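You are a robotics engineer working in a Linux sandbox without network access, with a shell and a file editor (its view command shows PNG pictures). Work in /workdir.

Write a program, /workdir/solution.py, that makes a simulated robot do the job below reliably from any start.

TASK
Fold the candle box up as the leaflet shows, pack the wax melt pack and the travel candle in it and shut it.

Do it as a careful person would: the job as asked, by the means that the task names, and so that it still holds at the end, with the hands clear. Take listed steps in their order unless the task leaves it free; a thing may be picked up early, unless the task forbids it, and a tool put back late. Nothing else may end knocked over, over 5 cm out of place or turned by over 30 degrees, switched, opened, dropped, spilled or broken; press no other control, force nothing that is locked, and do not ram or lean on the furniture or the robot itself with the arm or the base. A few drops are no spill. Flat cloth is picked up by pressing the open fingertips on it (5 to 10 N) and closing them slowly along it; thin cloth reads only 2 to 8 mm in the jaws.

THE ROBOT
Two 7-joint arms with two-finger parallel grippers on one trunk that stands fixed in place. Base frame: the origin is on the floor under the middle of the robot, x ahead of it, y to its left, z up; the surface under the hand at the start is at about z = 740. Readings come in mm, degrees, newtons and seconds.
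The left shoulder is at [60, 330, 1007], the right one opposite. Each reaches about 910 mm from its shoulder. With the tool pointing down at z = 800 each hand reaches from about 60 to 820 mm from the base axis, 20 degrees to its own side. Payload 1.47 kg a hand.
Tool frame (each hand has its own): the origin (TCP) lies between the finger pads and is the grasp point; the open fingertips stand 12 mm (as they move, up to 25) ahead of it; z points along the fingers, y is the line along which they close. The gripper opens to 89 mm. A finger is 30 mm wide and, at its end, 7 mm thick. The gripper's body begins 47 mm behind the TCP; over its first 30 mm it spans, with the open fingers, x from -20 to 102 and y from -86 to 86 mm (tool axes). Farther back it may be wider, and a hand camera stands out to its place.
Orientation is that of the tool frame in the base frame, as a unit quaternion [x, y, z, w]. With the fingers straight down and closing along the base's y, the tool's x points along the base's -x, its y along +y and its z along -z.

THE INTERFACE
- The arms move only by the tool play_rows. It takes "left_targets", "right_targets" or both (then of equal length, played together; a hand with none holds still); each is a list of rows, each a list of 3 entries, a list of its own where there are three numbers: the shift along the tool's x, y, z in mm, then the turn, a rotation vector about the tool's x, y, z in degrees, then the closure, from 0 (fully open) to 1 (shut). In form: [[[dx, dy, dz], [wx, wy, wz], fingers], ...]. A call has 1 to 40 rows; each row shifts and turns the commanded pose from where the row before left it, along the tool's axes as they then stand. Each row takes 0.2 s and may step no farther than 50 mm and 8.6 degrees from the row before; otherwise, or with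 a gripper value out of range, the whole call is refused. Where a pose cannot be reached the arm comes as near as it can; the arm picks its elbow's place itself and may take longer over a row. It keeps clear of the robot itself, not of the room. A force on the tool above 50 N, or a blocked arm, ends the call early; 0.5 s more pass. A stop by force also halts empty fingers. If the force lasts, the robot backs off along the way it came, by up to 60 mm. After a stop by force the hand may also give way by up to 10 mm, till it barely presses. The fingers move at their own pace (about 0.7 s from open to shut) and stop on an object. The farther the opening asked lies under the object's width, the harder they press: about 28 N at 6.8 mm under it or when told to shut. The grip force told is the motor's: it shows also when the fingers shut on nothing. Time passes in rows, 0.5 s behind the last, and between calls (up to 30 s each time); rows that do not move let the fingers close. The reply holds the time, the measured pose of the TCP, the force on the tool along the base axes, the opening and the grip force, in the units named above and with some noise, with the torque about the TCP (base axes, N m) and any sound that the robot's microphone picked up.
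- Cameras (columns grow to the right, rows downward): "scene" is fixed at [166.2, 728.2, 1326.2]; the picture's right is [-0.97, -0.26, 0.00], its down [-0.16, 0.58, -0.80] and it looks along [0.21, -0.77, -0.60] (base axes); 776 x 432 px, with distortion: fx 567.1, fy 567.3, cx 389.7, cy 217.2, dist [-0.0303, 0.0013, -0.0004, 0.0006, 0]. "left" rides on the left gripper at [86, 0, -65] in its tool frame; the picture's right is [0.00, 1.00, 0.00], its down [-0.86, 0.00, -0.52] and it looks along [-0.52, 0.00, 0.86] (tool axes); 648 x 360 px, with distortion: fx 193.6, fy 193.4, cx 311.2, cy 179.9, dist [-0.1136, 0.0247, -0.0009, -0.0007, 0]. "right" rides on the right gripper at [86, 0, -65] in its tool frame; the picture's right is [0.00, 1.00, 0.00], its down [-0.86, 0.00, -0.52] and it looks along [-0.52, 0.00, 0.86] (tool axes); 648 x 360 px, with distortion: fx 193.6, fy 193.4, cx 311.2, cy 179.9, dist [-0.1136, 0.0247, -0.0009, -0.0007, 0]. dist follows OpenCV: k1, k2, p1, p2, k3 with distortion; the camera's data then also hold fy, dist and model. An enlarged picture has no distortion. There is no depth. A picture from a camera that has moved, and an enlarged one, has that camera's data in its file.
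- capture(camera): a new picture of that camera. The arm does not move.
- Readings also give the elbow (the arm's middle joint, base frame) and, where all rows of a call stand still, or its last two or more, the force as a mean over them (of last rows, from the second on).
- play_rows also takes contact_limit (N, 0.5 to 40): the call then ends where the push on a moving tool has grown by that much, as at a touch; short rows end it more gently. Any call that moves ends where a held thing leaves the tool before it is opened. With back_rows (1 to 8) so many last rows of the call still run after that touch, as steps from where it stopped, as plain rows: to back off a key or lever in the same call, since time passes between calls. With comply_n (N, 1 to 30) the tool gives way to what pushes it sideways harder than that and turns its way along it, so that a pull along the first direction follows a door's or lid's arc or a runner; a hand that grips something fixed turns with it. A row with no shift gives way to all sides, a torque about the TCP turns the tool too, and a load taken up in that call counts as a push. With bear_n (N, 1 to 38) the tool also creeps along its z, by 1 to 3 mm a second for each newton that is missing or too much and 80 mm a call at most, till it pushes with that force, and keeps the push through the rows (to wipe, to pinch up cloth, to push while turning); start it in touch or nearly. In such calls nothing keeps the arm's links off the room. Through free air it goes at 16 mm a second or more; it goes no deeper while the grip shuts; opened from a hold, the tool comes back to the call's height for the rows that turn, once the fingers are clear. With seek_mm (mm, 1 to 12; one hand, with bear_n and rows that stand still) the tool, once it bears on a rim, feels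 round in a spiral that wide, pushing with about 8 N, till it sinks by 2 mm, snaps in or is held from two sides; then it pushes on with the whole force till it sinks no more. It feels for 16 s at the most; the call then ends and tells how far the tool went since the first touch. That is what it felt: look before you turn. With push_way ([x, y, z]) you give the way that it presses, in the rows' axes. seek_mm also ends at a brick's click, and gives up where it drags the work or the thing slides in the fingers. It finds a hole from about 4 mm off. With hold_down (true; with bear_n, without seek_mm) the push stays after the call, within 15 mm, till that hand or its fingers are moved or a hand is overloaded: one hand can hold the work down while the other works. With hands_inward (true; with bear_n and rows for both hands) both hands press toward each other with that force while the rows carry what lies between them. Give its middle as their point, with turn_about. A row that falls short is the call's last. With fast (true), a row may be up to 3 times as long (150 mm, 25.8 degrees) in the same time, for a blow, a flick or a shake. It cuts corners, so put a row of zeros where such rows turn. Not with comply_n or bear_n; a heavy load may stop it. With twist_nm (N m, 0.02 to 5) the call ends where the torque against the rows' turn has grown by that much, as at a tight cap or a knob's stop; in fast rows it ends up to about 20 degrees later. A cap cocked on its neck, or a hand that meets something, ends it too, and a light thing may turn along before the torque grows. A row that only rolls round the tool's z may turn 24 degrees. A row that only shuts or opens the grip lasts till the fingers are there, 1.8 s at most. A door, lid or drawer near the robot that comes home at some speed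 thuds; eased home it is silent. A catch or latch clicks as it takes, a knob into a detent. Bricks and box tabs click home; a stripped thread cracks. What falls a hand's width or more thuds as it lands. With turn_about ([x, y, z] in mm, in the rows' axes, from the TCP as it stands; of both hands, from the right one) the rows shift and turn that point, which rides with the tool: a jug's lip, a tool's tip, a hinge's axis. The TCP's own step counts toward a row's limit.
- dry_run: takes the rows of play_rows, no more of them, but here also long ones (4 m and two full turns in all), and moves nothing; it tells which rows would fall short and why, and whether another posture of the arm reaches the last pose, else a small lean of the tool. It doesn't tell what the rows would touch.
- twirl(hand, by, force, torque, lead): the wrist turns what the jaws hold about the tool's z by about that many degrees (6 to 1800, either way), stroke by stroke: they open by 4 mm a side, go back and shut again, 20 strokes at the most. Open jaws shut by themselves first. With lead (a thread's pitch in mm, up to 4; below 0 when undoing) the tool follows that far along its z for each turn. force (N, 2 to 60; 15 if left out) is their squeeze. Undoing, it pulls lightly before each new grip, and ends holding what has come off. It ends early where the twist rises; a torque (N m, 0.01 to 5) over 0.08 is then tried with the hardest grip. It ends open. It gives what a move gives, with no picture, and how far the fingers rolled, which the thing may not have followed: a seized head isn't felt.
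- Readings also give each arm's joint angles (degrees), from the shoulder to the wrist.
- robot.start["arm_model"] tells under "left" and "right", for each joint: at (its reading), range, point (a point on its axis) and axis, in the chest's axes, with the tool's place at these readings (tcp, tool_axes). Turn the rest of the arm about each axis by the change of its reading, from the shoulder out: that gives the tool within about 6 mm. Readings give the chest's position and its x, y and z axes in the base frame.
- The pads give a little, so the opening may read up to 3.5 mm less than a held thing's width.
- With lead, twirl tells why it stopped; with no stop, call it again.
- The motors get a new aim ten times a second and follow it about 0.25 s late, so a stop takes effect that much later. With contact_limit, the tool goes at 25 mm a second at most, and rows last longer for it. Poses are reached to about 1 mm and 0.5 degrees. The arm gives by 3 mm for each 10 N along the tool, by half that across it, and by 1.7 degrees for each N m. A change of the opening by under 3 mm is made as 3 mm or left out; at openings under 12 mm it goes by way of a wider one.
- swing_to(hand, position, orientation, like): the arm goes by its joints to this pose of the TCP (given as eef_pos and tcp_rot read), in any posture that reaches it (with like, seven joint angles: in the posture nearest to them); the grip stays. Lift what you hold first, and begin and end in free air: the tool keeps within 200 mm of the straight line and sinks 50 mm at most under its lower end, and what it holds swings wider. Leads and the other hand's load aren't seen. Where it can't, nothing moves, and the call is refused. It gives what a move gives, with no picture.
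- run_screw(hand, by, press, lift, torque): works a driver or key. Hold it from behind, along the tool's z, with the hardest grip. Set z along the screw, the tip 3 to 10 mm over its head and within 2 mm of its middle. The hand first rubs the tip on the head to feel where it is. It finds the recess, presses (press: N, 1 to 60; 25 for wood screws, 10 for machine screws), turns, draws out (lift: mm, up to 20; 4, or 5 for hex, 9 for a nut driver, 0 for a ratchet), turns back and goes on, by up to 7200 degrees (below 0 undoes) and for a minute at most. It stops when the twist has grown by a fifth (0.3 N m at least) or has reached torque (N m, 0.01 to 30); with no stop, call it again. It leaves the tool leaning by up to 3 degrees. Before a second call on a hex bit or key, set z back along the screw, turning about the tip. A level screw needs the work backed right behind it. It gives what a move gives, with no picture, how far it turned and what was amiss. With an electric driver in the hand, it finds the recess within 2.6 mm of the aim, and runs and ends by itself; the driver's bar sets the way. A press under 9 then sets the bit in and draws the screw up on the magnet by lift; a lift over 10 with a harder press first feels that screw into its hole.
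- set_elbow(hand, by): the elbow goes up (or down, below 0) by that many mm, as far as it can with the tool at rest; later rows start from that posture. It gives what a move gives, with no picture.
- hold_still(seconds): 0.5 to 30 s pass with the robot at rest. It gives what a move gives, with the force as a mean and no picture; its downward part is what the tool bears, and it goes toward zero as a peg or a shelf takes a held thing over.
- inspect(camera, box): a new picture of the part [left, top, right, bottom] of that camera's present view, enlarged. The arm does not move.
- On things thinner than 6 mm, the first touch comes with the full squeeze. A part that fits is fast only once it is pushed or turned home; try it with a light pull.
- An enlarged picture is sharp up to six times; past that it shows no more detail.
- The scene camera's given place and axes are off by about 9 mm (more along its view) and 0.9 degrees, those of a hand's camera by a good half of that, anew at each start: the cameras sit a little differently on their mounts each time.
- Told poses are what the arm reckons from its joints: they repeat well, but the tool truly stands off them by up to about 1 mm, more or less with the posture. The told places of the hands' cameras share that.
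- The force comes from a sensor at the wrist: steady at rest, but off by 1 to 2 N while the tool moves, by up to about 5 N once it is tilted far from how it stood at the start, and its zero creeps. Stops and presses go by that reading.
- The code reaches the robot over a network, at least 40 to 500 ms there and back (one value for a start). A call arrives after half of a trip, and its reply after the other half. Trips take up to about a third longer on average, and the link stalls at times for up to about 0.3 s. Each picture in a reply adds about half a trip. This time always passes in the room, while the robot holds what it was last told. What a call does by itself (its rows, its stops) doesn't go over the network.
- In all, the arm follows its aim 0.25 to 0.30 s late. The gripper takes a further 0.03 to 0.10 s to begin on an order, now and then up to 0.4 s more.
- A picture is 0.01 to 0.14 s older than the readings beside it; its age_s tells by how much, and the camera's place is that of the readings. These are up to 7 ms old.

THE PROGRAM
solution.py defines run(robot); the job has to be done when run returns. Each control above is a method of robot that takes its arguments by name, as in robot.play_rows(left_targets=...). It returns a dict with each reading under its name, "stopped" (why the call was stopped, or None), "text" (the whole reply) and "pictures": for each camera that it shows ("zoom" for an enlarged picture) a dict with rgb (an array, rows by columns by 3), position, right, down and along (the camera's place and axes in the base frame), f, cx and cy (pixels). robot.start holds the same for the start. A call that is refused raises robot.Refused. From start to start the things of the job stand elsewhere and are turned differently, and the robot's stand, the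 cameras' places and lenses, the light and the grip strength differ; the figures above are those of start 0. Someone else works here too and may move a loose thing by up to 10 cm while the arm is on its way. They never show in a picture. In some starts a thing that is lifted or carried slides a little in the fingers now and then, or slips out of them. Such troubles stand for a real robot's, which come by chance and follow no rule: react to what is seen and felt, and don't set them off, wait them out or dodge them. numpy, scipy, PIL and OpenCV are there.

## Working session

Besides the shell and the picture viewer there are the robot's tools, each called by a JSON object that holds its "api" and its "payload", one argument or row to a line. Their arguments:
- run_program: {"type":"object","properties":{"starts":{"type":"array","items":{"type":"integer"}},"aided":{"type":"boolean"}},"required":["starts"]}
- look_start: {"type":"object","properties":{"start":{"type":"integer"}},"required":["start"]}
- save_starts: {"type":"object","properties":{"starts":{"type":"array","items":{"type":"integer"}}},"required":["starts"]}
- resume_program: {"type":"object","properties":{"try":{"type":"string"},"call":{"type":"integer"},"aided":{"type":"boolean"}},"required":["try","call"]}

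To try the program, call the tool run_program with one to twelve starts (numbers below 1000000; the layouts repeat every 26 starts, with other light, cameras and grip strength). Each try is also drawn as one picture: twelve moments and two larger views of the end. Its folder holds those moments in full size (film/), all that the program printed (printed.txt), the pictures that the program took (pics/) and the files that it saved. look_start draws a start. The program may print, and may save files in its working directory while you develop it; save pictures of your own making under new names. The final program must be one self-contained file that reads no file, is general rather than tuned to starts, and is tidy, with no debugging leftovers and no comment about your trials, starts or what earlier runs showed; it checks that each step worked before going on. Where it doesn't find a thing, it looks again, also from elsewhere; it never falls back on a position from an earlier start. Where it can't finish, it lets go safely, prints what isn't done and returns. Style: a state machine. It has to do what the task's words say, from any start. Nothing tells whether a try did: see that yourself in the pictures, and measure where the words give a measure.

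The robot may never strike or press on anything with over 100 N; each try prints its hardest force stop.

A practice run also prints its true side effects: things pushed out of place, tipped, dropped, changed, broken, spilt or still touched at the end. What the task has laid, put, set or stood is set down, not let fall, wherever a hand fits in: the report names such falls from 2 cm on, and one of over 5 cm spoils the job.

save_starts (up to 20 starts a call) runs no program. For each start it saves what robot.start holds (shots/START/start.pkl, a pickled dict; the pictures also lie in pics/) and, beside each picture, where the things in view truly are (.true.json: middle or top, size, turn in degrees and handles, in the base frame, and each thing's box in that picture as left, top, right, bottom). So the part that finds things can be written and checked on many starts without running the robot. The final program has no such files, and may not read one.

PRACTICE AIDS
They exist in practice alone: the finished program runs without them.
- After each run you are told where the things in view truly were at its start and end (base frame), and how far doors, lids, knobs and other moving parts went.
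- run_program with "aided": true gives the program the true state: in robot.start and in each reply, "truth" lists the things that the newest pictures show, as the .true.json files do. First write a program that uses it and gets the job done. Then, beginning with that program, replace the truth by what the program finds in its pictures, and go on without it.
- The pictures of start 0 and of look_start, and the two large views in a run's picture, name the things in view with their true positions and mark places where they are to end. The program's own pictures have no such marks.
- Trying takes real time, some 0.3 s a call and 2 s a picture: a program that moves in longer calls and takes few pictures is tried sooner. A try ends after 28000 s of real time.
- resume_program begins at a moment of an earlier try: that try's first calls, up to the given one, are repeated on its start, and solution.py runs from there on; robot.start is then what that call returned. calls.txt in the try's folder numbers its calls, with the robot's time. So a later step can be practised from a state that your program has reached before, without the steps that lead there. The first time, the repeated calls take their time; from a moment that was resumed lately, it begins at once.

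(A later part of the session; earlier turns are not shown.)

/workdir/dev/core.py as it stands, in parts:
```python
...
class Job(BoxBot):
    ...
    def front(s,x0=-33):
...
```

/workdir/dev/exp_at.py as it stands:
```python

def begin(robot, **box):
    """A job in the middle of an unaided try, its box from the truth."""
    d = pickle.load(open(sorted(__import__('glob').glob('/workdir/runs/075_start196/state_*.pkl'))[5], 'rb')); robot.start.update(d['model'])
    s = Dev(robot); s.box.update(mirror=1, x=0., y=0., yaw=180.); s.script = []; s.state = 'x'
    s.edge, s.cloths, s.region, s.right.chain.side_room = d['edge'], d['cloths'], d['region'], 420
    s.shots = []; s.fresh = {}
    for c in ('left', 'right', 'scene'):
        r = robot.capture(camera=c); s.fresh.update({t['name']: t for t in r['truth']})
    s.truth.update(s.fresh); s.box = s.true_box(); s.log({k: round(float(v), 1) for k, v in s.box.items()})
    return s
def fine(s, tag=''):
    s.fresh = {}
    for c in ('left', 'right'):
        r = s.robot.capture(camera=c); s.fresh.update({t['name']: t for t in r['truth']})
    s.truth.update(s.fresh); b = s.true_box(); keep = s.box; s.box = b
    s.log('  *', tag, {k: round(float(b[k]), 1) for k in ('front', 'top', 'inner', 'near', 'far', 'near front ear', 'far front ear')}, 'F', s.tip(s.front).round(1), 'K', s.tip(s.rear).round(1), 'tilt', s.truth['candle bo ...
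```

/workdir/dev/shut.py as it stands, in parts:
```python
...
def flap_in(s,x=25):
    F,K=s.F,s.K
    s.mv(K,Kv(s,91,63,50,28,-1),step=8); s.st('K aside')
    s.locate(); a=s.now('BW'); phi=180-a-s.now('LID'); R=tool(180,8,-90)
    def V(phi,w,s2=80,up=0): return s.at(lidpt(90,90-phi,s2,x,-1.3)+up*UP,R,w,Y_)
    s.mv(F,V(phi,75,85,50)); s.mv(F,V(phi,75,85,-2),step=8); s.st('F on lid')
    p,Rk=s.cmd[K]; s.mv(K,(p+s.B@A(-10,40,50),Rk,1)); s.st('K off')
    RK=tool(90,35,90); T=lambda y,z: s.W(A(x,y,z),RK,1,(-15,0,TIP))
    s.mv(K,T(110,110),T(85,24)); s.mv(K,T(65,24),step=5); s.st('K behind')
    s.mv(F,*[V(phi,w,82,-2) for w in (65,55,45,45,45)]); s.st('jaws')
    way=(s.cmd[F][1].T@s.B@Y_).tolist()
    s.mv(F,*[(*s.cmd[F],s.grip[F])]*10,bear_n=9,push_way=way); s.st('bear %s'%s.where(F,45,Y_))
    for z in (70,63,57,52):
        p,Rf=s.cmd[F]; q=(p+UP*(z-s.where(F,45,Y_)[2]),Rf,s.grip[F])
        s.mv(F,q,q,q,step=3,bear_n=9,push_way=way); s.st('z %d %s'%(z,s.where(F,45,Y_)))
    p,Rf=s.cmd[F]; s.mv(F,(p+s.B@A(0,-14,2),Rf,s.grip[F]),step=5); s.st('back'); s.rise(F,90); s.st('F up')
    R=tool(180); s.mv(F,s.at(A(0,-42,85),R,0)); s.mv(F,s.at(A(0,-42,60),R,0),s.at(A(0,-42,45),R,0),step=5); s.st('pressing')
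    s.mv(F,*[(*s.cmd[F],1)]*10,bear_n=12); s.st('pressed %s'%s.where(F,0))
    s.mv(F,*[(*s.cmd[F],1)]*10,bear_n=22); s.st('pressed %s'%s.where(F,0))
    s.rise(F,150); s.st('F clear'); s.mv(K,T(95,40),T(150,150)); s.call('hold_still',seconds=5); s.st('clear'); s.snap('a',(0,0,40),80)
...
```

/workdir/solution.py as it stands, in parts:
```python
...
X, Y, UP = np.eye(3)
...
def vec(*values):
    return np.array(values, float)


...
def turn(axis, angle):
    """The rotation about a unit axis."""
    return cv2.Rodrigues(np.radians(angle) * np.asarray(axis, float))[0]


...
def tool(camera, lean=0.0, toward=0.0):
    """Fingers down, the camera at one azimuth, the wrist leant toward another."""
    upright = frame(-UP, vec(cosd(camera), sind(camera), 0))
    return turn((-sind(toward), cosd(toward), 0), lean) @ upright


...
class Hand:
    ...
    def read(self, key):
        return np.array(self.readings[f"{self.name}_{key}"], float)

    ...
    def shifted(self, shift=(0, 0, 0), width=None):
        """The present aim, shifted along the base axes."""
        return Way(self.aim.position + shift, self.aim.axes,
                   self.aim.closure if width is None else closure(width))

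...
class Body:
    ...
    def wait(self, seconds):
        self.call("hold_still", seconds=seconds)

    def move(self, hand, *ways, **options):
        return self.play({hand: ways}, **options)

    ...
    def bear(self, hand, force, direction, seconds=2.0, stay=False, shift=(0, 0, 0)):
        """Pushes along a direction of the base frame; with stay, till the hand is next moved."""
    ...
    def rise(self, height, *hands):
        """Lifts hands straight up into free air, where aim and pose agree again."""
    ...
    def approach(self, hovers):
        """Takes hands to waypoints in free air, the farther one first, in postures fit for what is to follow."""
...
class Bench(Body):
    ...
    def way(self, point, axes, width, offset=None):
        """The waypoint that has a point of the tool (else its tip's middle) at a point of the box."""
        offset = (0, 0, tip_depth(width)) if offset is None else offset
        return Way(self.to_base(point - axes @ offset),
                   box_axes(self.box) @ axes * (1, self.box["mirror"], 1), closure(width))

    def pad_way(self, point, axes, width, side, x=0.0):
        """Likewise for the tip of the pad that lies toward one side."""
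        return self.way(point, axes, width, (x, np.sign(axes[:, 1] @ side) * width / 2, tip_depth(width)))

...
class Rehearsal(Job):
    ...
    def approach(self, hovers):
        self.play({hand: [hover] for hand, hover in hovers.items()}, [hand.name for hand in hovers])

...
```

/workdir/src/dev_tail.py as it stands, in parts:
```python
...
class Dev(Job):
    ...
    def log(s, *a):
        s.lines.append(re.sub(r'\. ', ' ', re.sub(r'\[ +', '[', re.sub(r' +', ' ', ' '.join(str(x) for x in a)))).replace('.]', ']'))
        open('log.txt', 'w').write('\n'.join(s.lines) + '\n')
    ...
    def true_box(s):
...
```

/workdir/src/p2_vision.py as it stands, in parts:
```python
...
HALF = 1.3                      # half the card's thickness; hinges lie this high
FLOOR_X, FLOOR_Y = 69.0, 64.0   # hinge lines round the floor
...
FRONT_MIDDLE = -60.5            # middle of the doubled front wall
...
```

```bash
cd /workdir; sed -n 305,745p src/p3_job.py
```

```text
        low = max(self.box["rise"] - 1.0, 0) if self.box["rise"] > 2 else 0
        self.move(hand, *(at(length + 8, z, low) for z in (45, 15, 6, 6)))
        height = 0 if low else -self.feel(hand, lambda depth: at(length + 8, -depth), -1, -UP, 2.5, 3.3)
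        radius = length - self.feel(hand, lambda depth: at(length - depth, height, low), 4, X, 7.5, 1.3)
        self.move(hand, *(at(radius, height, angle) for angle in np.linspace(low, 36, 12)))
        self.wait(1.5)
        self.move(hand, *(at(radius, height, angle) for angle in (32, 28, 24, 20)),
                  at(length + 18, height, 20), self.way((-90, y, 135), axes, 70))

    def fold_near_side(self):
        hand, holder = self.side_hands(self.box)
        self.fold_side("near", 1, hand, holder, 30 * self.end_of(hand))
        return "crease_far_side" if self.snag is None else "free_blank"

    def near_wall(self, end, height, width):
        """A hand astride the near wall, its camera toward one end."""
        lean = 90 - self.box["near"] - 2
        point = vec(FLOOR_X, -10 * end, HALF) + height * vec(sind(lean), 0, cosd(lean))
        return self.way(point, tool(90 * end, lean, 0), width)

    def free_blank(self):
        """Pinches the cloth in which the blank's end is caught, and draws the blank out of it."""
        left, right = self.hands
        end = self.end_of(left)
        wall, caught = partial(self.near_wall, -end), self.to_box(self.snag)

        def over_cloth(height, width):
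            return self.way(caught + height * UP, tool(90 * end, 12, 90 * end), width)

        def slide_blank(way, **options):
            before = right.position
            reply = self.move(right, way, **options)
            self.box["x"], self.box["y"] = (self.to_base((0, 0, 0)) + right.position - before)[:2]
            return reply["stopped"]
        self.approach({left: over_cloth(120, 60), right: wall(100, 30)})
        self.locate()
        caught = self.to_box(self.snag)
        self.move(left, over_cloth(45, 60))
        self.move(left, over_cloth(5, 60), contact_limit=6, step=4)
        height = self.tip(left)[2]
        self.move(left, *(over_cloth(height - sink, width) for sink, width in enumerate(np.linspace(48, 0, 4))))
        self.move(left, over_cloth(height + 10, 0), step=2)
        self.require(left.width > 1, "the cloth is not in the fingers")
        self.locate()
        self.move(right, *(wall(z, 30) for z in (100, 70, 45, 30, 14)))
        self.pinch(right, right.aim)
        grip, line = right.aim, self.along(*unit(caught - (FLOOR_X, 0, 0)))
        held = slide_blank(right.shifted(self.snag - 115 * line - self.to_base(caught)), contact_limit=11, step=5)
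        self.check_pinch(right)
        if held:
            slide_blank(grip, step=10)
        self.play({left: [left.shifted(width=50)] * 2, right: [right.shifted(width=30)] * 2})
        self.rise(130, left, right)
        self.require(not held, "the cloth did not come off the blank")
        return "crease_far_side"

    def check_snag(self):
        """Looks anew where a cloth lies on the blank."""
        views = []
        for swivel in (175, 270):
            self.spread_hands(self.box["x"], self.box["y"], swivel)
            views += self.look()
        self.locate(near=8)
        self.snag = find_snag(views, self.box) if views else None
        return "crease_far_side" if self.snag is None else "free_blank"

    def crease_far_side(self):
        """Slides the blank by its near wall into free room, then lifts it off the held far side."""
        goal = self.work_place(400, 90, 112)
        hand, holder = self.side_hands(goal)
        end = self.end_of(holder)
        holding, spot, wall = tool(90 * end, 30, 180), (-86, 25 * end), partial(self.near_wall, end)
        outward = holder.chain.outward
        self.approach({hand: wall(100, 30),
                       holder: Way(self.to_base(155 * UP) + (90, 150 * outward, 0), tool(90 * outward, 10), 1.0)})
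        self.locate()
        self.move(hand, *(wall(height, 30) for height in (70, 45, 30, 17)))
        self.pinch(hand, hand.aim)
        self.box.update(goal)
        self.play({hand: divide(hand.aim, wall(17, 0), 16),
                   holder: divide(holder.aim, self.way((-85, 60 * end, 110), tool(90 * end, 25, 180), 0), 16)})
        self.check_pinch(hand)
        self.locate()
        self.hold(holder, spot, holding, 22)
        grip = hand.aim

        def lifted(*angles):
            return [self.pivoted(grip, (-FLOOR_X, 0, HALF), -Y, angle) for angle in angles]
        self.move(hand, *lifted(*range(4, 39, 2)))
        self.wait(2)
        self.check_pinch(hand)
        self.move(hand, *lifted(*range(34, 13, -4)))
        self.move(holder, self.way((-85, 40 * end, 100), holding, 0))
        self.rise(100, holder)
        self.move(hand, *lifted(10, 6, 3, 0), *[grip._replace(closure=closure(30))] * 2, wall(100, 30))
        self.box["far"] = 15.0
        return "fold_far_side"

    def fold_far_side(self):
        holder, hand = self.side_hands(self.work_place(400, 90, 112))
        self.fold_side("far", -1, hand, holder, self.clear_stretch())
        return "fold_front_ears"

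    def fold_side(self, name, side, hand, holder, y):
        """Runs a slanted pad under the side's edge and folds it well past upright, as it springs back."""
        outward, slant, width, bite = side * X, 30, 22, 11
        end = self.end_of(hand)
        axes = tool(self.turned - 90 * side * end, slant, 90 - 90 * side)
        holding = tool(-90 * side * end, 15, 90 + 90 * side)
        ramp = -axes[:, 2]
        lowest = 1 + PAD_THICKNESS * sind(slant)

        def beside(height):
            return self.pad_way((side * (FLOOR_X + SIDE + 7), y, height), axes, width, outward)

        def under(angle):
            across = cosd(angle) * outward + sind(angle) * UP
            edge = (vec(side * FLOOR_X, y, HALF) + SIDE * across
                    + HALF * (sind(angle) * outward - cosd(angle) * UP))
            if angle < 90 - slant:
                return self.pad_way(edge - ramp * min(bite, (edge[2] - lowest) / cosd(slant)), axes, width, outward)
            return self.pad_way(edge - bite * across, axes, width, outward)
        spot = (-side * 32, y - end * 10)
        self.approach({hand: beside(100), holder: self.way((*spot, 100), holding, 0)})
        self.locate(**{name: 8})
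        self.hold(holder, spot, holding, 30)
        self.move(hand, beside(55), beside(20), beside(10), beside(lowest))
        self.move(hand, *map(under, np.linspace(12, 133, 28)), step=5)
        self.wait(9)
        self.move(hand, *map(under, np.linspace(133, 62, 10)))
        self.move(hand, hand.shifted(self.along(*25 * ramp)))
        self.rise(110, hand, holder)
        self.box[name] = 77.0
        self.locate(**{name: 12})
        self.require(self.box[name] > 65, f"the {name} side stands at only {self.box[name]:.0f} degrees")

    # -- leaflet, step 3: the ears

    def fold_front_ears(self):
        self.fold_ears("front", -1, self.front, self.rear)
        return "fold_back_ears"

    def fold_back_ears(self):
        self.fold_ears("back", 1, self.rear, self.front)
        return "fold_front_wall"

    def fold_ears(self, name, end, hand, holder):
        """Pinches each ear from above and turns it about its hinge."""
        holding, spot = tool(-90 * end, 10, -90 * end), (0, -end * 128)

        def ear(side, angle, width, height=20, out=0):
            across = cosd(angle) * end * Y - sind(angle) * side * X
            point = vec(side * (FLOOR_X + out), end * EAR_Y, height) + 32 * across
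            return self.way(point, frame(-UP, side * across), width)
        self.approach({holder: self.way((*spot, 110), holding, 0), hand: ear(1, 0, 30, 110)})
        self.locate()
        self.hold(holder, spot, holding, 18)
        for wall, side in (("near", 1), ("far", -1)):
            if self.box[f"{wall} {name} ear"] > 45:
                continue
            self.move(hand, *(ear(side, 0, 30, height, 6) for height in (90, 55, 40, 28, 20)))
            self.pinch(hand, ear(side, 0, 0))
            self.move(hand, *(ear(side, angle, 0) for angle in np.linspace(0, 142, 20)[1:]))
            self.wait(5)
            self.check_pinch(hand)
            self.box[f"{wall} {name} ear"] = 83.0
            self.move(hand, *(ear(side, angle, 0) for angle in np.linspace(142, 80, 9)[1:]),
                      *[ear(side, 80, 24)] * 3, ear(side, 80, 24, 90))
        self.rise(110, holder)

    # -- leaflet, steps 4 and 5: the front wall, rolled in over the ears

    def fold_front_wall(self):
        """Raises the front flap with a finger, rolls it over the ears and presses its tabs home."""
        front, rear = self.front, self.rear
        gripping, x = tool(90, 18, 90), -33

        def wall(lift, width, out=0):
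            return self.way((FLOOR_X + out, 12, 9.6 + lift), gripping, width)

        def finger(x, y, z, lean, side, back=0.0):
            return self.way((x, y, z), tool(180, lean, -90), 0, (0, side, tip_depth(0) - back))

        def heading(angle):
            return vec(-cosd(angle), sind(angle))

        def raising(angle, shift):
            point = (vec(shift - FLOOR_Y, HALF) + 87.3 * heading(angle) + HALF * heading(angle - 90)
                     - 15 * heading(max(angle, 60)))
            return finger(np.interp(angle, (45, 85), (20, x)), *point, np.interp(angle, (60, 90), (30, 15)), 13, 8.5)

        def rolling(angle, radius, *tool_point):
            point = (vec(-63, 40.3) + WALL_TOP * heading(min(angle, 140)) + radius * heading(angle)
                     + HALF * heading(angle - 90))
            return finger(x, *point, *tool_point)
        self.approach({front: finger(20, -170, 90, 30, 6.5), rear: wall(100, 30, 5)})
        self.locate()
        self.move(rear, wall(100, 30, 5), wall(45, 30, 5), wall(28, 30, 5), wall(14, 30, 4), wall(0, 30, 4))
        self.pinch(rear, wall(0, 0))
        self.box["near"] = 88.0
        self.locate()
        grip = rear.aim

        def lifted(height):
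            return grip._replace(position=grip.position + height * UP)
        if self.box["front"] < 30:
            self.move(rear, lifted(58), step=15)
            self.check_pinch(rear)
            self.move(front, finger(20, -170, 30, 30, 6.5))
            self.move(front, raising(22, -28), raising(22, -7), step=8)
            self.play({rear: [lifted(height) for height in (40, 20, 0)],
                       front: [raising(22, shift) for shift in (-6, -3, 1)]}, step=8)
        self.move(rear, lifted(-7))
        if self.box["inner"] < 40:
            self.move(front, *(raising(angle, 1) for angle in np.linspace(22, 90, 18)))
            self.move(front, *(rolling(angle, 27, np.interp(angle, (110, 170), (15, 0)), 6.5)
                               for angle in range(110, 181, 10)), step=3)
        else:
            self.move(front, finger(x, -66, 90, 0, -6.5), finger(x, -66, 60, 0, -6.5))
            self.move(front, finger(x, -66, 38, 0, -6.5), finger(x, -38, 38, 0, -6.5), step=2.5)
        self.move(front, rolling(184, 22, 0, -6.5),
                  *(rolling(angle, radius, 0, -6.5) for angle, radius in ((195, 24), (210, 27), (225, 31), (233, 35))),
                  step=2.5)
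        self.move(front, *(rolling(angle, radius, 0, -13, 8.5)
                           for angle, radius in ((245, 25), (258, 25), (270, 25), (282, 26))), step=2)
        self.move(front, *[finger(x, -50, 4.5, 0, 0)] * 3, step=3)
        self.bear(front, 12, self.along(0, -1, 0), 4.0)
        self.stand_on(front, 32, (0, -4))
        self.move(rear, *[rear.shifted(width=26)] * 3, rear.shifted(75 * UP, 26))
        self.box.update(WALL_LOCKED, top=60, inner=118)
        self.box["x"], self.box["y"] = self.to_base((0, self.tip(front)[1] + 44, 0))[:2]
        self.press_tabs_home()
        self.move(front, front.shifted(self.along(0, 12, 18)), step=4)
        self.rise(130, front, rear)
        return "check_front_wall"

    def press_tabs_home(self):
        """Presses the wall's top till the tabs click; a twist of the finger inside brings them nearer the slots."""
        front, rear = self.front, self.rear

        def at(height, x=50, y=FRONT_MIDDLE - 3):
            return self.way((x, y, height), tool(130, 30, 40), 0)
        self.approach({rear: at(110, 65, -30)})
        self.locate()
        self.move(rear, at(85), at(65))
        for twist in (0, 13, -26):
            if twist:
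                twisted = front.aim._replace(axes=turn(UP, twist * self.box["mirror"]) @ front.aim.axes)
                self.move(front, *divide(front.aim, twisted, 8), bear_n=32, push_way=[0, 0, 1], hold_down=True)
            self.move(rear, at(52))
            for force in (20, 32, 38):
                clicked = "click" in self.bear(rear, force, -UP)["text"]
                if clicked or self.tip(rear)[2] < 38:
                    break
            self.move(rear, rear.shifted(25 * UP), step=12)
            if clicked:
                break
        self.move(rear, rear.shifted(25 * UP))

    def check_front_wall(self):
        """Looks whether the front wall stays up by itself."""
        self.approach({self.rear: self.way((0, 130, 170), tool(90), OPEN),
                       self.front: self.way((20, -100, 130), tool(180), OPEN)})
        self.locate(WALL_LOCKED, WALL_CURLED, WALL_RAISED, WALL_FLAT, front=5)
        return "crease_lid" if self.box["front"] > 80 else "fold_front_wall"

    # -- leaflet, steps 6 and 7: the back wall, the wings and the flap

    def crease_lid(self):
        """Tips the box forward by its front wall, so that the other hand can pinch the lid's parts."""
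        front, rear = self.front, self.rear
        foot, rest = (0, -65, 0), 50

        def tipped(way, tilt):
            return self.pivoted(way, foot, X, tilt)

        def wall(width, tilt=0, lift=0):
            return tipped(self.way((20, FRONT_MIDDLE, 16 + lift), tool(180), width), tilt)

        def wing(side, width, tilt, back, fold=0, away=0, lead=0):
            hinge, along, normal = lid_frame(back)
            across = cosd(fold) * side * X + sind(fold) * normal
            slant = 10 if side < 0 else 2
            shaft = cosd(slant) * along + sind(slant) * across
            point = hinge + side * LID_X * X + 80 * along + 22 * across + away * shaft + lead * (normal + along / 3)
            return tipped(self.way(point, frame(-shaft, -side * across), width), tilt)

        def flap(width, tilt, back, fold=0, away=0):
            hinge, along, normal = lid_frame(back)
            shaft = cosd(fold) * along + sind(fold) * normal
            return tipped(self.way(hinge + LID * along + (8 + away) * shaft, frame(-shaft, -X), width), tilt)

        def together(*stations):
            moments = np.vstack([np.linspace(a, b, 7)[1:] for a, b in zip(stations, stations[1:])])
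            self.play({front: [wall(0, tilt) for tilt in moments[:, 0]],
                       rear: [wing(-1, 0, tilt, back, fold, 0, lead) for tilt, back, fold, lead in moments]})

        def take(way_at):
            """Pinches a panel, coming from beyond its edge; way_at takes the opening and the distance."""
            self.move(rear, way_at(60, 10), step=20)
            self.move(rear, *[way_at(0, 0)] * 3)
            self.check_pinch(rear)
        self.approach({rear: self.way((0, 260, 240), tool(90), 60)})
        self.approach({front: wall(34, 0, 110)})
        self.locate(**{key: 12 for key in ("back", "near wing", "far wing", "flap") if self.box[key] > 3})
        self.move(front, *(wall(34, 0, lift) for lift in (60, 36, 24, 12, 0)))
        self.pinch(front, front.aim, 9.4)
        self.box.update(self.work_place(440, 130, 95))
        back, fold = self.box["back"], self.box["far wing"]
        tilt = 45 - back / 2
        self.move(front, *divide(front.aim, wall(0), 6), *(wall(0, angle) for angle in np.linspace(0, tilt, 10)))
        self.check_pinch(front, 9.4)
        self.approach({rear: wing(-1, 60, tilt, back, fold, 90)})
        take(lambda width, away: wing(-1, width, tilt, back, fold, away))
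        self.box["back"] = 46.0
        together((tilt, back, fold, 0), (25, max(back, 20), fold, 5), (5, 55, fold, 7), (5, 92, fold, 7))
        self.wait(5)
        together((5, 92, fold, 7), (20, rest, fold, 0))
        for side, name in ((-1, "far wing"), (1, "near wing")):
            fold = self.box[name]
            if side > 0:
                self.approach({rear: wing(side, 60, 20, rest, fold, 90)})
                take(lambda width, away: wing(1, width, 20, rest, fold, away))
            self.box[name] = 51.0
            self.move(rear, *(wing(side, 0, 20, rest, angle) for angle in np.linspace(fold, 96, 15)[1:]))
            self.check_pinch(rear)
            self.move(rear, *(wing(side, 0, 20, rest, angle) for angle in np.linspace(96, 51, 8)[1:]),
                      *[wing(side, 30, 20, rest, 51)] * 3, wing(side, 30, 20, rest, 51, 90))
        fold = self.box["flap"]
        self.move(rear, flap(60, 20, rest, fold, 55))
        take(lambda width, away: flap(width, 20, rest, fold, away))
        tilts = np.linspace(20, 0, 6)[1:]
        self.play({front: [wall(0, tilt) for tilt in tilts],
                   rear: [flap(0, tilt, rest, max(fold, 20 - tilt)) for tilt in tilts]})
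        self.move(front, *[wall(34)] * 3, wall(34, 0, 60), self.way((20, -220, 150), tool(180), 34))
        self.box["flap"] = 54.0
        self.move(rear, *(flap(0, 0, *pair) for pair in np.linspace((rest, max(fold, 20)), (22, 100), 14)))
        self.wait(2)
        self.check_pinch(rear)
        self.move(rear, *(flap(0, 0, *pair) for pair in np.linspace((22, 100), (rest, 54), 9)),
                  *[flap(40, 0, rest, 54)] * 3, flap(40, 0, rest, 54, 70))
        self.rise(260, rear)
        self.locate(back=10, lid=8)
        self.require(self.box["back"] > 30, "the back wall's fold did not take")
        return "make_room" if self.in_the_way() else self.packing_step()

    # -- packing

    def packing_step(self):
        return ("pack_wax", "pack_candle", "tuck_wings")[len(self.packed)]

    def top_of(self, item):
        """Where in the box frame an item's top faces."""
        return attitude(self.places[item.name])[:, 2] @ box_axes(self.box)

    def tilt_of(self, item):
        return np.degrees(np.arccos(min(abs(self.top_of(item)[2]), 1)))

    def corners_of(self, item):
        return np.array([self.to_box(corner) for corner in placed(item, self.places[item.name])])

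    def grasp_of(self, item):
        """An item's middle in the box frame, and the axes of a hand that takes it from above."""
        place = self.places[item.name]
        across = attitude(place)[:, 0] @ box_axes(self.box) if item is WAX else Y
        camera = np.cross(UP, across if self.tilt_of(item) < self.LEANING else self.top_of(item))
        if camera[1] > 0 and (item is WAX or self.tilt_of(item) < self.ON_EDGE):
            camera = -camera
        return self.to_box(placed(item, place, np.zeros(3))), frame(-UP, camera)

    def at_item(self, item, middle, axes, width, back=0):
        """The waypoint for holding an item with its middle at a point, or drawn back from there."""
        return self.way(middle, axes, width, (0, 0, tip_depth(item.width) - 5 + back))

    def lies_in_box(self, item):
        return np.all(np.abs(self.corners_of(item)).max(axis=0) < (FLOOR_X + 4, FLOOR_Y + 4, 37))

    def may_stay(self, item):
        """Whether an item that slipped into the box leaves room for the next, and can't well be taken again."""
        middle, axes = self.grasp_of(item)
        across = self.corners_of(item)[:, 0]
        cramped = np.max(np.abs(middle) + (item.width / 2 + 15) * np.abs(axes[:, 1])) > FLOOR_X
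        return (self.lies_in_box(item) and (item is CANDLE or min(-across.min(), across.max()) < 5)
                and (cramped or self.handled.count(item.name) > 1))

    def free_place(self):
        """The nearest place at which the box leaves room to take the next item, or else to shut it."""
        if not self.unpacked():
            return self.work_place(min(480, self.edge + 255), 130, 0)
        item, (right, left) = self.unpacked()[0], self.cloths
        if item.name not in self.places or np.abs(self.grasp_of(item)[0]).max() < FLOOR_X + 20:
            return self.box
        middle, axes = self.grasp_of(item)
        gripper = np.array([gripper_balls(*self.way(middle + z * UP, axes, 80)[:2]) for z in (-5, 22, 47)])
        card = np.vstack([point for solid in box_solids(self.box) for point in np.linspace(solid[1:], solid[:-1], 4)])
        shifts = [vec(x, y, 0) for x, y in product((0, -20, -40), range(-80, 81, 20)) if x == y == 0 or (
            self.box["x"] + x > self.edge + 90 and right + 180 < self.box["y"] + y < left - 150)]
        x, y, _ = min(shifts, key=lambda shift: np.linalg.norm(shift) / 100 + crowding(
            gripper, np.c_[card + shift, np.full(len(card), 5)]))
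        return {"x": self.box["x"] + x, "y": self.box["y"] + y}

    def in_the_way(self):
        place = self.free_place()
        return np.hypot(place["x"] - self.box["x"], place["y"] - self.box["y"]) > 19

    def aside(self, hand):
        """Where a hand waits, out of the other's way and with the box in view."""
        return self.way((0, -220, 180) if hand is self.front else (0, 260, 220), tool(180), OPEN)

    def make_room(self):
        """Slides the box by its front wall."""
        front = self.front

        def wall(width, height):
            return self.way((34, FRONT_MIDDLE, height), tool(180), width)
        self.approach({self.rear: self.aside(self.rear)})
        self.approach({front: wall(28, 125)})
        self.locate()
        self.move(front, *(wall(28, height) for height in (76, 52, 40, 28, 20)))
        self.pinch(front, front.aim, 9.4)
        self.box.update(self.free_place())
        self.move(front, wall(0, 20), step=10)
        self.move(front, *[wall(28, 20)] * 3, wall(28, 110))
        return self.packing_step()

    def pack_wax(self):
        return self.pack(WAX)

    def pack_candle(self):
        return self.pack(CANDLE)

    def seek(self, item, *hands):
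        """Looks for an item near where it was; if need be all over, from higher up and with both cameras."""
        last = self.places.get(item.name)
        near = last is None or np.hypot(PLAN[..., 0] - last["x"], PLAN[..., 1] - last["y"]) < 140
        for region in (self.region & near, self.region, self.region):
            place = find_item(item, self.look(*hands), region, TABLE, self.box if item.name in self.handled else None)
            if place:
                self.places[item.name] = place
                return
            self.step_back()
```

View /workdir/runs/087_start257/film.png

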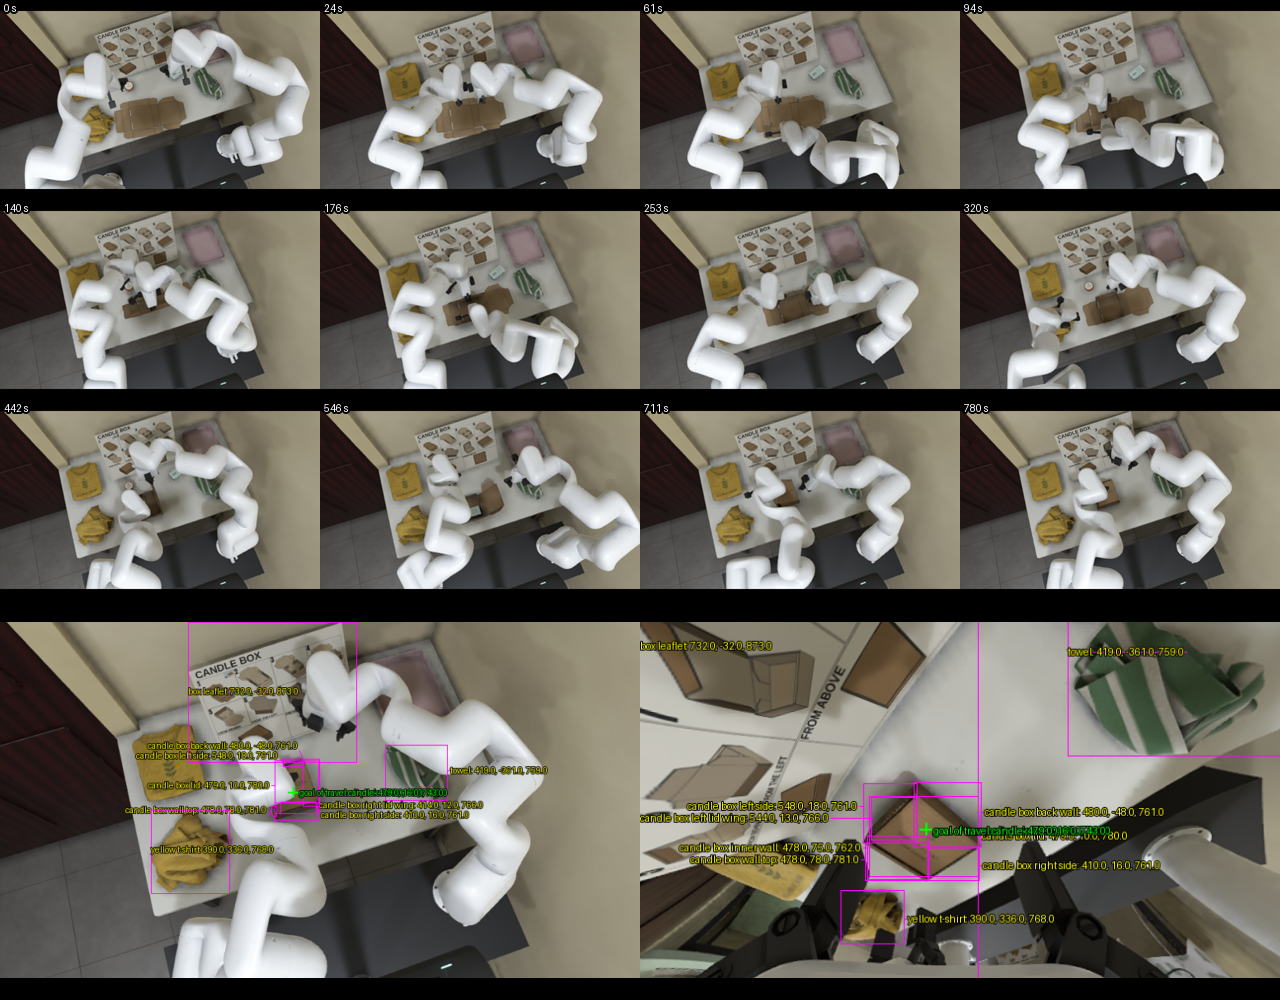

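```bash
cd /workdir; sed -n 1,110p src/p1_base.py; grep -n "def " src/p1_base.py | sed -n 12,80p; sed -n 185,200p runs/077_start221/calls.txt | cut -c1-200; cat src/build.sh
```

```text
"""Folds the candle box, packs the wax melt pack and the travel candle in it and shuts it.

The job is a state machine (class Job). Every state looks first, acts, and checks what it did.
Motions are written in the box frame: origin in the middle of the box floor on the table,
+Y toward the lid, +X toward the side that is nearer to the robot, z up. The "front" hand works
at the front wall, the "rear" hand at the lid. Lengths are in mm, angles in degrees, forces in N.
"""
import copy
import re
from collections import Counter, namedtuple
from contextlib import suppress
from functools import partial
from itertools import product, takewhile

import cv2
import numpy as np
from scipy.spatial.transform import Rotation

TABLE = 740.0
X, Y, UP = np.eye(3)


class Failed(Exception):
    """A step did not work."""


# ---------------------------------------------------------------------------- geometry

def vec(*values):
    return np.array(values, float)


def sind(angle):
    return np.sin(np.radians(angle))


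def cosd(angle):
    return np.cos(np.radians(angle))


def turn(axis, angle):
    """The rotation about a unit axis."""
    return cv2.Rodrigues(np.radians(angle) * np.asarray(axis, float))[0]


def rotation_between(start, end):
    """The rotation vector that takes one frame to another, in the first one's axes."""
    return Rotation.from_matrix(start.T @ end).as_rotvec(degrees=True)


def unit(vector):
    return vector / np.linalg.norm(vector)


def frame(z, x):
    z = unit(z)
    x = unit(x - z * (x @ z))
    return np.column_stack([x, np.cross(z, x), z])


def cuboid(low, high):
    return np.array(list(product(*zip(low, high))), float)


# ---------------------------------------------------------------------------- arms and grippers

OPEN = 88.8
PAD_HALF_WIDTH = 15.0
PAD_THICKNESS = 6.5
GRIPPER_SOLIDS = [cuboid((-24, -56, z - 28), (36, 56, z)) for z in range(-44, -200, -28)] + [
    cuboid((30, -22, -104), (114, 22, -60)), cuboid((-58, -22, -124), (-24, 22, -76))]
# Balls round the gripper, with some room: x, y, z in the tool frame and the radius.
GRIPPER_BALLS = np.array([(0, 0, -255, 50), (0, 0, -215, 50), (0, 0, -175, 50),
                          (-38, 0, -100, 32), (60, 0, -82, 28), (93, 0, -82, 30),
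                          *((0, side * y, z, radius) for side in (1, -1) for y, z, radius in
                            ((22, -130, 42), (22, -75, 42), (62, -42, 26), (30, 0, 28)))], float)
# Balls round an arm, with more room: the link (upper arm, elbow, forearm, wrist), the percentage
# of its length, the offset to the arm's outer side and the radius.
ARM_BALLS = np.array([(0, 0, -85, 76), (0, 20, -85, 76), (0, 40, -85, 76), (0, 40, 0, 76), (0, 80, 0, 76),
                      (1, 0, -25, 74), (1, 0, 50, 74), (1, 45, 65, 62), (1, 90, 55, 62),
                      (2, 45, 0, 68), (2, 60, 0, 68), (2, 75, 0, 68), (2, 85, 40, 58), (2, 100, 45, 58),
                      (3, 0, 0, 64), (3, 0, -20, 64), (3, 50, -10, 64)])
MAST = vec(-95, 0)      # the post between the robot's arms

Way = namedtuple("Way", "position axes closure")


def tool(camera, lean=0.0, toward=0.0):
    """Fingers down, the camera at one azimuth, the wrist leant toward another."""
    upright = frame(-UP, vec(cosd(camera), sind(camera), 0))
    return turn((-sind(toward), cosd(toward), 0), lean) @ upright


def tip_depth(width):
    """How far the fingertips stand ahead of the TCP at this opening."""
    return np.sqrt(55.0 ** 2 - (width / 2 - 8.9) ** 2) - 29.8


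FINGER_EDGE = (-PAD_HALF_WIDTH, 0, tip_depth(0))    # the shut fingertips' edge away from the camera


def closure(width):
    return float(np.clip(1 - width / OPEN, 0, 1))


def divide(start, end, count):
    """So many even steps from one waypoint to the next."""
    spin = np.radians(rotation_between(start.axes, end.axes))
    return [Way(start.position + share * (end.position - start.position),
                start.axes @ cv2.Rodrigues(share * spin)[0], end.closure)
106:def divide(start, end, count):
114:def steps_needed(start, end, step):
121:def gripper_balls(position, axes):
125:def crowding(balls, others):
137:    def __init__(self, start, name):
150:    def forward(self, joints):
161:    def jacobian(position, points, axes):
164:    def solve(self, way, joints):
179:    def limbs(self, position, tool_axes, points, axes):
189:    def strains(self, joints):
203:    def swing_strain(self, path):
210:    def balls(self, joints):
215:    def follow(self, joints, ways):
229:    def postures(self, way):
242:    def ends_a_swing(self, joints):
256:    def __init__(self, name, readings):
261:    def read(self, key):
270:    def aim_where_it_is(self):
273:    def shifted(self, shift=(0, 0, 0), width=None):
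278:    def aloft(self, way, other=(0, 0), room=0):
285:    def courses(self, ways, other=None):
289:        def rows(joints, start, end, count):
292:        def onward(joints):
296:        def course(swing, transit, cost, strain, limbs):
318:    def solids(self):
334:    def __init__(self, robot):
340:    def call(self, control, **arguments):
348:    def require(self, fine, trouble):
352:    def wait(self, seconds):
355:    def move(self, hand, *ways, **options):
358:    def play(self, paths, step=35.0, **options):
381:    def play_rows(self, hands, rows, options):
401:    def bear(self, hand, force, direction, seconds=2.0, stay=False, shift=(0, 0, 0)):
410:    def rise(self, height, *hands):
419:    def approach(self, hovers):
430:    def other(self, hand):
433:    def moments_ahead(self, hovers):
440:    def courses_ahead(self, hand, other, ahead, may_swing):
448:    def best_courses(self, hand, ahead, other_is_free):
461:    def effort(self, script):
465:    def give_way(self, hand, transit):
476:    def take_course(self, hand, way, courses):
484:    def swing(self, hand, start, end, posture):
185 395.8 s swing_to
186 397.2 s play_rows
187 399.6 s play_rows
188 399.8 s capture
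189 400.0 s capture
190 402.3 s play_rows
191 403.7 s play_rows
192 403.9 s capture
193 404.2 s capture
194 405.4 s play_rows
195 407.1 s play_rows
196 412.1 s play_rows
197 415.8 s play_rows
198 418.9 s play_rows
199 420.6 s play_rows
200 423.4 s play_rows
#!/bin/sh
# build.sh final | build.sh "truth=True, stop='x'"
cd /workdir/src
cat p1_base.py p2_vision.py p3_job.py > ../solution.py
if [ "$1" != final ]; then cat dev_tail.py >> ../solution.py; echo "CONFIG = dict($1)" >> ../solution.py; fi
python -m py_compile ../solution.py
```

```bash
cd /workdir; awk '/^class Body/,0' src/p1_base.py; grep -n "WALL_LOCKED\|WALL_CURLED\|WALL_RAISED\|WALL_FLAT" src/p2_vision.py src/p1_base.py; sed -n 1,60p src/dev_tail.py | cut -c1-220
```

```text
class Body:
    """Moves both hands through waypoints given in the base frame."""

    def __init__(self, robot):
        self.robot = robot
        self.readings = dict(robot.start)
        self.left, self.right = self.hands = [Hand(n, self.readings) for n in ("left", "right")]
        self.script = []

    def call(self, control, **arguments):
        try:
            reply = getattr(self.robot, control)(**arguments)
        except self.robot.Refused as refusal:
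            raise Failed(f"{control} was refused: {refusal}") from None
        self.readings.update(reply)
        return reply

    def require(self, fine, trouble):
        if not fine:
            raise Failed(trouble)

    def wait(self, seconds):
        self.call("hold_still", seconds=seconds)

    def move(self, hand, *ways, **options):
        return self.play({hand: ways}, **options)

    def play(self, paths, step=35.0, **options):
        """Plays equally long lists of waypoints together; returns the last reply."""
        hands, legs = list(paths), list(zip(*paths.values()))
        for _ in range(12):
            rows, last = [], [hand.aim for hand in hands]
            for leg in legs:
                count = max(steps_needed(a, b, step) for a, b in zip(last, leg))
                rows += zip(*(divide(a, b, count) for a, b in zip(last, leg)))
                last = leg
            reply, done = self.play_rows(hands, rows[:40], options)
            stop = reply["stopped"]
            if stop and "left the tool" in stop:
                row = re.search(r"row (\d+)", stop)
                done = int(row.group(1)) - 1 if row else 0
            elif stop and "as was asked" in stop:
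                return reply
            elif stop:
                raise Failed(stop)
            legs = rows[done:]
            if not legs:
                return reply
        raise Failed("the move was interrupted again and again")

    def play_rows(self, hands, rows, options):
        """Returns the reply and how many rows ran: one that falls a little short ends the call."""
        targets = {}
        for hand, ways in zip(hands, zip(*rows)):
            targets[hand.name + "_targets"] = [
                [(a.axes.T @ (b.position - a.position)).tolist(),
                 rotation_between(a.axes, b.axes).tolist(), b.closure]
                for a, b in zip((hand.aim, *ways), ways)]
        reply = self.call("play_rows", **targets, **options)
        misses = re.findall(r"(\d+): .*?short by ([\d.]+) mm and ([\d.]+) degrees", reply["text"])
        for hand, way in zip(hands, rows[-1]):
            hand.aim = way
            if reply["stopped"] or misses:
                hand.aim_where_it_is()
            elif "bear_n" in options:
                hand.aim = way._replace(position=hand.position)
        if any(float(mm) > 4 or float(degrees) > 4 for _, mm, degrees in misses):
            raise Failed("a pose was out of reach")
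        return reply, min([len(rows)] + [int(row) for row, _, _ in misses])

    def bear(self, hand, force, direction, seconds=2.0, stay=False, shift=(0, 0, 0)):
        """Pushes along a direction of the base frame; with stay, till the hand is next moved."""
        if force > 15 and -hand.force @ direction < 4:
            self.bear(hand, 8, direction, 1.0, stay)
        way = hand.aim.axes.T @ unit(direction)
        keep = {"hold_down": True} if stay else {}
        return self.move(hand, *[hand.shifted(shift)] * round(seconds / 0.2), step=3, bear_n=force,
                         push_way=way.tolist(), **keep)

    def rise(self, height, *hands):
        """Lifts hands straight up into free air, where aim and pose agree again."""
        self.play({hand: [hand.shifted(UP * max(0, TABLE + height - hand.aim.position[2]))] * 2
                   for hand in hands})
        for hand in hands:
            if (np.linalg.norm(hand.position - hand.aim.position) > 1.5
                    or np.linalg.norm(rotation_between(hand.axes, hand.aim.axes)) > 1):
                hand.aim_where_it_is()

    def approach(self, hovers):
        """Takes hands to waypoints in free air, the farther one first, in postures fit for what is to follow."""
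        ahead = self.moments_ahead(hovers)
        waiting = sorted(hovers, key=lambda hand: hovers[hand].position[0])
        while waiting:
            hand = waiting.pop()
            courses = self.best_courses(hand, ahead, bool(waiting))
            for other in waiting:
                self.give_way(other, courses[0].transit)
            self.take_course(hand, hovers[hand], courses)

    def other(self, hand):
        return self.right if hand is self.left else self.left

    def moments_ahead(self, hovers):
        """What the script expects from this approach on."""
        while self.script and not self.script[0].approaching:
            self.script.pop(0)
        self.script = self.script[1:]
        return [Moment({hand.name: hovers.get(hand, hand.aim) for hand in self.hands}, ()), *self.script]

    def courses_ahead(self, hand, other, ahead, may_swing):
        """A hand's courses up to its next approach, past the other hand's gripper."""
        ahead = list(takewhile(lambda moment: hand.name not in moment.approaching, ahead))
        gripper = np.array([gripper_balls(*moment.ways[other.name][:2]) for moment in ahead])
        return [course._replace(cost=course.cost + crowding(course.limbs, gripper))
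                for course in hand.courses([moment.ways[hand.name] for moment in ahead],
                                           other.position if may_swing else None)]

    def best_courses(self, hand, ahead, other_is_free):
        """A hand's courses that suit what lies ahead of both arms; best first."""
        other = self.other(hand)
        standing = other.chain.balls(other.joints)
        for may_swing in (False, True):
            theirs = self.courses_ahead(other, hand, ahead, may_swing and other_is_free)
            ours = self.courses_ahead(hand, other, ahead, may_swing)
            costs = [our.cost + (0 if other_is_free else crowding(our.transit, standing))
                     + min(their.cost + crowding(our.limbs, their.limbs) for their in theirs) for our in ours]
            if costs[0] < 12:
                break
        return [ours[i]._replace(cost=costs[i]) for i in np.argsort(costs)]

    def effort(self, script):
        """The least cost of a script that begins with an approach of both hands."""
        return self.best_courses(self.right, [script[0]._replace(approaching=()), *script[1:]], True)[0].cost

    def give_way(self, hand, transit):
        """Moves a hand toward its own side till its arm is clear of the other's transit."""
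        ways = [hand.shifted(distance * hand.chain.outward * Y) for distance in range(0, 301, 50)]
        for way, joints in zip(ways, hand.chain.follow(hand.joints, ways)[0]):
            if crowding(transit, hand.chain.balls(joints)) < 2:
                break
        if way is not ways[0]:
            courses = hand.courses([way], self.other(hand).position)
            self.take_course(hand, way, sorted(courses, key=lambda course: course.cost + crowding(
                transit, course.transit[-1]) + crowding(course.transit, transit[0])))

    def take_course(self, hand, way, courses):
        """Goes to a waypoint by the first of these courses for which the robot finds a way."""
        for course in courses:
            self.require(course.cost < courses[0].cost + 100, f"the {hand.name} arm found no safe way")
            if course.swing is None or self.swing(hand, *course.swing):
                break
        self.move(hand, way, step=45.0)

    def swing(self, hand, start, end, posture):
        """Goes by rows to one waypoint and by the joints to another; tells whether the robot would."""
        if hand.aim is not start:
            self.move(hand, start, step=45.0)
            hand.aim = start
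        try:
            self.call("swing_to", hand=hand.name, position=end.position.tolist(), like=posture.tolist(),
                      orientation=Rotation.from_matrix(end.axes).as_quat().tolist())
        except Failed:
            return False
        hand.aim = end
        self.require(np.linalg.norm(hand.position - end.position) < 5 and np.abs(hand.joints - posture).max() < 40,
                     "the arm did not reach its posture")
        return True
src/p2_vision.py:107:WALL_FLAT, WALL_RAISED = wall_form(2, 0, 0, 76, 83), wall_form(48, 5, 5, 76, 83)
src/p2_vision.py:108:WALL_CURLED, WALL_LOCKED = wall_form(52, 34, 69, 76, 83), wall_form(89, 84, 96, 88, 90)


# ============================================================================ DEV HARNESS
import pickle, time, os, traceback
np.set_printoptions(precision=1, suppress=True, linewidth=250)
SHORT = {'left side':'LS','right side':'RS','left front ear':'LFE','right front ear':'RFE','left back ear':'LBE','right back ear':'RBE','front wall':'FW','wall top':'WT','inner wall':'IW','back wall':'BW','lid':'LID','le
def hinge_of(name, m):
    near, far = ('right', 'left') if m > 0 else ('left', 'right')
    n = name.replace(near, 'near').replace(far, 'far').replace(' side', '').replace('lid wing', 'wing').replace('lid flap', 'flap')
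    return {'front wall': 'front', 'wall top': 'top', 'inner wall': 'inner', 'back wall': 'back'}.get(n, n)
_fit_box = fit_box; FITS = []
def fit_box(*a, **k):
    FITS.append(_fit_box(*a, **k)); return FITS[-1]
class Dev(Job):
    last = property(lambda s: max(FITS, key=lambda f: np.divide(*f.agreement.sum(axis=0) + (0, 30))))
    TRUTH = False; STOP = None
    def __init__(s, robot):
        s.lines = []; s.n = 0; s.truth = {}; s.shown = {}; s.state = '-'; s.t0 = time.time(); s.shots = []; s.nlook = 0
        for t in robot.start.get('truth') or []: s.truth[t['name']] = t
        Job.__init__(s, robot)
    def log(s, *a):
        s.lines.append(re.sub(r'\. ', ' ', re.sub(r'\[ +', '[', re.sub(r' +', ' ', ' '.join(str(x) for x in a)))).replace('.]', ']'))
        open('log.txt', 'w').write('\n'.join(s.lines) + '\n')
    def call(s, control, **k):
        s.n += 1
        q0 = s.readings.get(str(k.get('hand')) + '_joint angles')
        try: r = Job.call(s, control, **k)
        except Failed as e: s.log('#%d' % s.n, control, 'REFUSED', e); s.n -= 1; raise
        s.cur = {t['name']: t for t in r.get('truth') or []}; s.truth.update(s.cur)
        if control == 'capture':
            s.shots.append({a: b for a, b in s.readings.items() if a not in ('pictures', 'arm_model')} | {'picture': r['pictures'][k['camera']], 'camera': k['camera']})
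            return r
        out = []
        for name, v in s.cur.items():
            if 'now' in v and name[11:] in SHORT:
                key = SHORT[name[11:]]
                if abs(v['now'] - s.shown.get(key, 0)) >= 1.5: out.append('%s=%.0f' % (key, v['now'])); s.shown[key] = v['now']
        fs = bs = ''
        for name in ('yellow t-shirt', 'towel', 'box leaflet', 'wax melt pack', 'travel candle'):
            if name in s.cur:
                c = vec(*s.cur[name]['centre'])
                if np.abs(c - s.shown.setdefault('_' + name, c)).max() > 3: out.append('%s%s' % (name[-6:], c.round().astype(int))); s.shown['_' + name] = c
        tee = s.cur.get('yellow t-shirt')
        if tee and 'own_corners' in tee:
            c = np.array(tee['own_corners'], float); c0 = s.shown.setdefault('_c0', c); d = np.linalg.norm(c - c0, axis=1)
            if np.abs(d - s.shown.setdefault('_cd', d)).max() > 5: out.append('tee%s' % d.round().astype(int)); s.shown['_cd'] = d
        if 'mirror' in s.box:
            b = s.cur.get('candle box')
            if b:
                v = np.r_[s.to_box(vec(*b['centre'])) - (0, 0, 1.3), (b['yaw'] - s.box['yaw'] + 180) % 360 - 180, b['tilt']]
                if np.abs(v).max() > 1.6: bs = 'box%s' % v.round().astype(int)
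            for h in (s.front, s.rear):
                if np.linalg.norm(h.force) > 1.5: fs += ' %s%s@%s' % ('F' if h is s.front else 'K', s.push(h), s.tip(h).round().astype(int))
                if 1 < h.width < 12 or (h.width > 12 and h.read('gripper_force') > 3): fs += ' w%.1f' % h.width
        for h in s.hands:
            mg = np.minimum(h.joints - h.chain.low, h.chain.high - h.joints)
            if (mg.min() < 8 or abs(h.joints[5]) < 15) and (h.name + '_targets' in k): fs += ' %sq%s' % (h.name[0], h.joints.round().astype(int))
        extra = [l[:330 if 'short' in l else 130] for l in r['text'].split('\n') if any(w in l for w in ('leant', 'sound', 'heard', 'click', 'short', 'stopped', 'itself'))]
        if any('short' in e for e in extra): extra.append('qL%s qR%s' % (s.left.joints, s.right.joints))
        h = s.right
```

```bash
cd /workdir; grep -n "FRONT_MIDDLE *=\|FRONT_MIDDLE," src/p2_vision.py | head -3; sed -n 1,25p src/p2_vision.py; cat > dev/exp_sprung.py <<'E'
def run(robot):
    s = begin(robot); front, rear = s.front, s.rear; x = -33
    rear.aim = rear.aim._replace(closure=1.0)
    fine(s, 'start')
    try:
        s.move(rear, rear.shifted(-7 * UP))
        def at(angle, radius, lean, width, away=0):
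            point = vec(x, -FLOOR_Y, HALF) + turn(X, 90 - angle) @ (0, -HALF - away, radius)
            return s.pad_way(point, tool(180, lean, -90), width, -Y)
        sprung = s.box['front']
        s.move(front, at(sprung, 110, 40, 70, 8), at(sprung, 60, 40, 70, 8))
        s.move(front, at(sprung, 29, 40, 70, 8), step=10); fine(s, 'beside')
        s.move(front, *(at(angle, 29, 40, 70) for angle in np.linspace(sprung, 94, 10)), step=4); fine(s, 'upright')
        for group in (((29, 40, 50), (29, 40, 34)), ((29, 25, 33), (29, 10, 31)), ((27, 0, 29), (20, 0, 24)), ((12, 0, 18), (5, 0, 14))):
            s.move(front, *(at(93, *station) for station in group), step=2.5); fine(s, str(group[-1]))
        s.move(front, s.way((x, FRONT_MIDDLE, 5), tool(180), 0), step=2.5); s.wait(1); fine(s, 'pinched w%.1f' % front.width)
        s.move(rear, *[rear.shifted(width=26)] * 3, rear.shifted(75 * UP, 26)); fine(s, 'let go')
        s.box = s.true_box()
        def top(height, x=50, y=FRONT_MIDDLE - 3):
            return s.way((x, y, height), tool(130, 30, 40), 0)
        s.approach({rear: top(110, 65, -30)})
        s.move(rear, top(85), top(65)); s.move(rear, top(52))
        for force in (20, 32, 38):
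            clicked = "click" in s.bear(rear, force, -UP)["text"]; fine(s, 'pressed %s' % clicked)
            if clicked: break
        s.move(rear, rear.shifted(25 * UP), step=12)
        s.move(front, *[front.shifted(width=30)] * 3); s.rise(130, front, rear); fine(s, 'end')
    except Exception: s.log(traceback.format_exc())
    print(re.sub(r"'", '', open('log.txt').read()))
E
sh src/build.sh "truth=False"; cat dev/exp_at.py dev/exp_sprung.py >> solution.py; python -m py_compile solution.py; python - <<'E'
import sys; sys.path.insert(0,'/workdir')
from solution import *
print(turn(X, 90-52) @ (0,-1.3,39))
E
```

```text
10:FRONT_MIDDLE = -60.5            # middle of the doubled front wall


# ---------------------------------------------------------------------------- the things' shapes

HALF = 1.3                      # half the card's thickness; hinges lie this high
FLOOR_X, FLOOR_Y = 69.0, 64.0   # hinge lines round the floor
EAR_Y = 60.7
SIDE, WALL, WALL_TOP = 39.5, 39.0, 7.0
LID_X, LID, FLAP = 64.4, 118.0, 30.0
FRONT_MIDDLE = -60.5            # middle of the doubled front wall

Panel = namedtuple("Panel", "name parent hinge outward outline")


def symmetric(*half):
    return [*half, *((-x, y) for x, y in reversed(half))]


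def box_panels():
    """The flat blank's convex panels, parents first; each folds upward about its hinge."""
    panels = [
        Panel("floor", None, None, None, symmetric((69, -64), (69, 64))),
        Panel("front", "floor", (0, -64), -Y, symmetric((70.5, -103), (70.5, -64))),
        Panel("top", "front", (0, -103), -Y, symmetric((66, -110), (66, -103))),
        Panel("inner", "top", (0, -110), -Y, symmetric((63, -148), (66, -110))),
[  0.  -25.   29.9]
```

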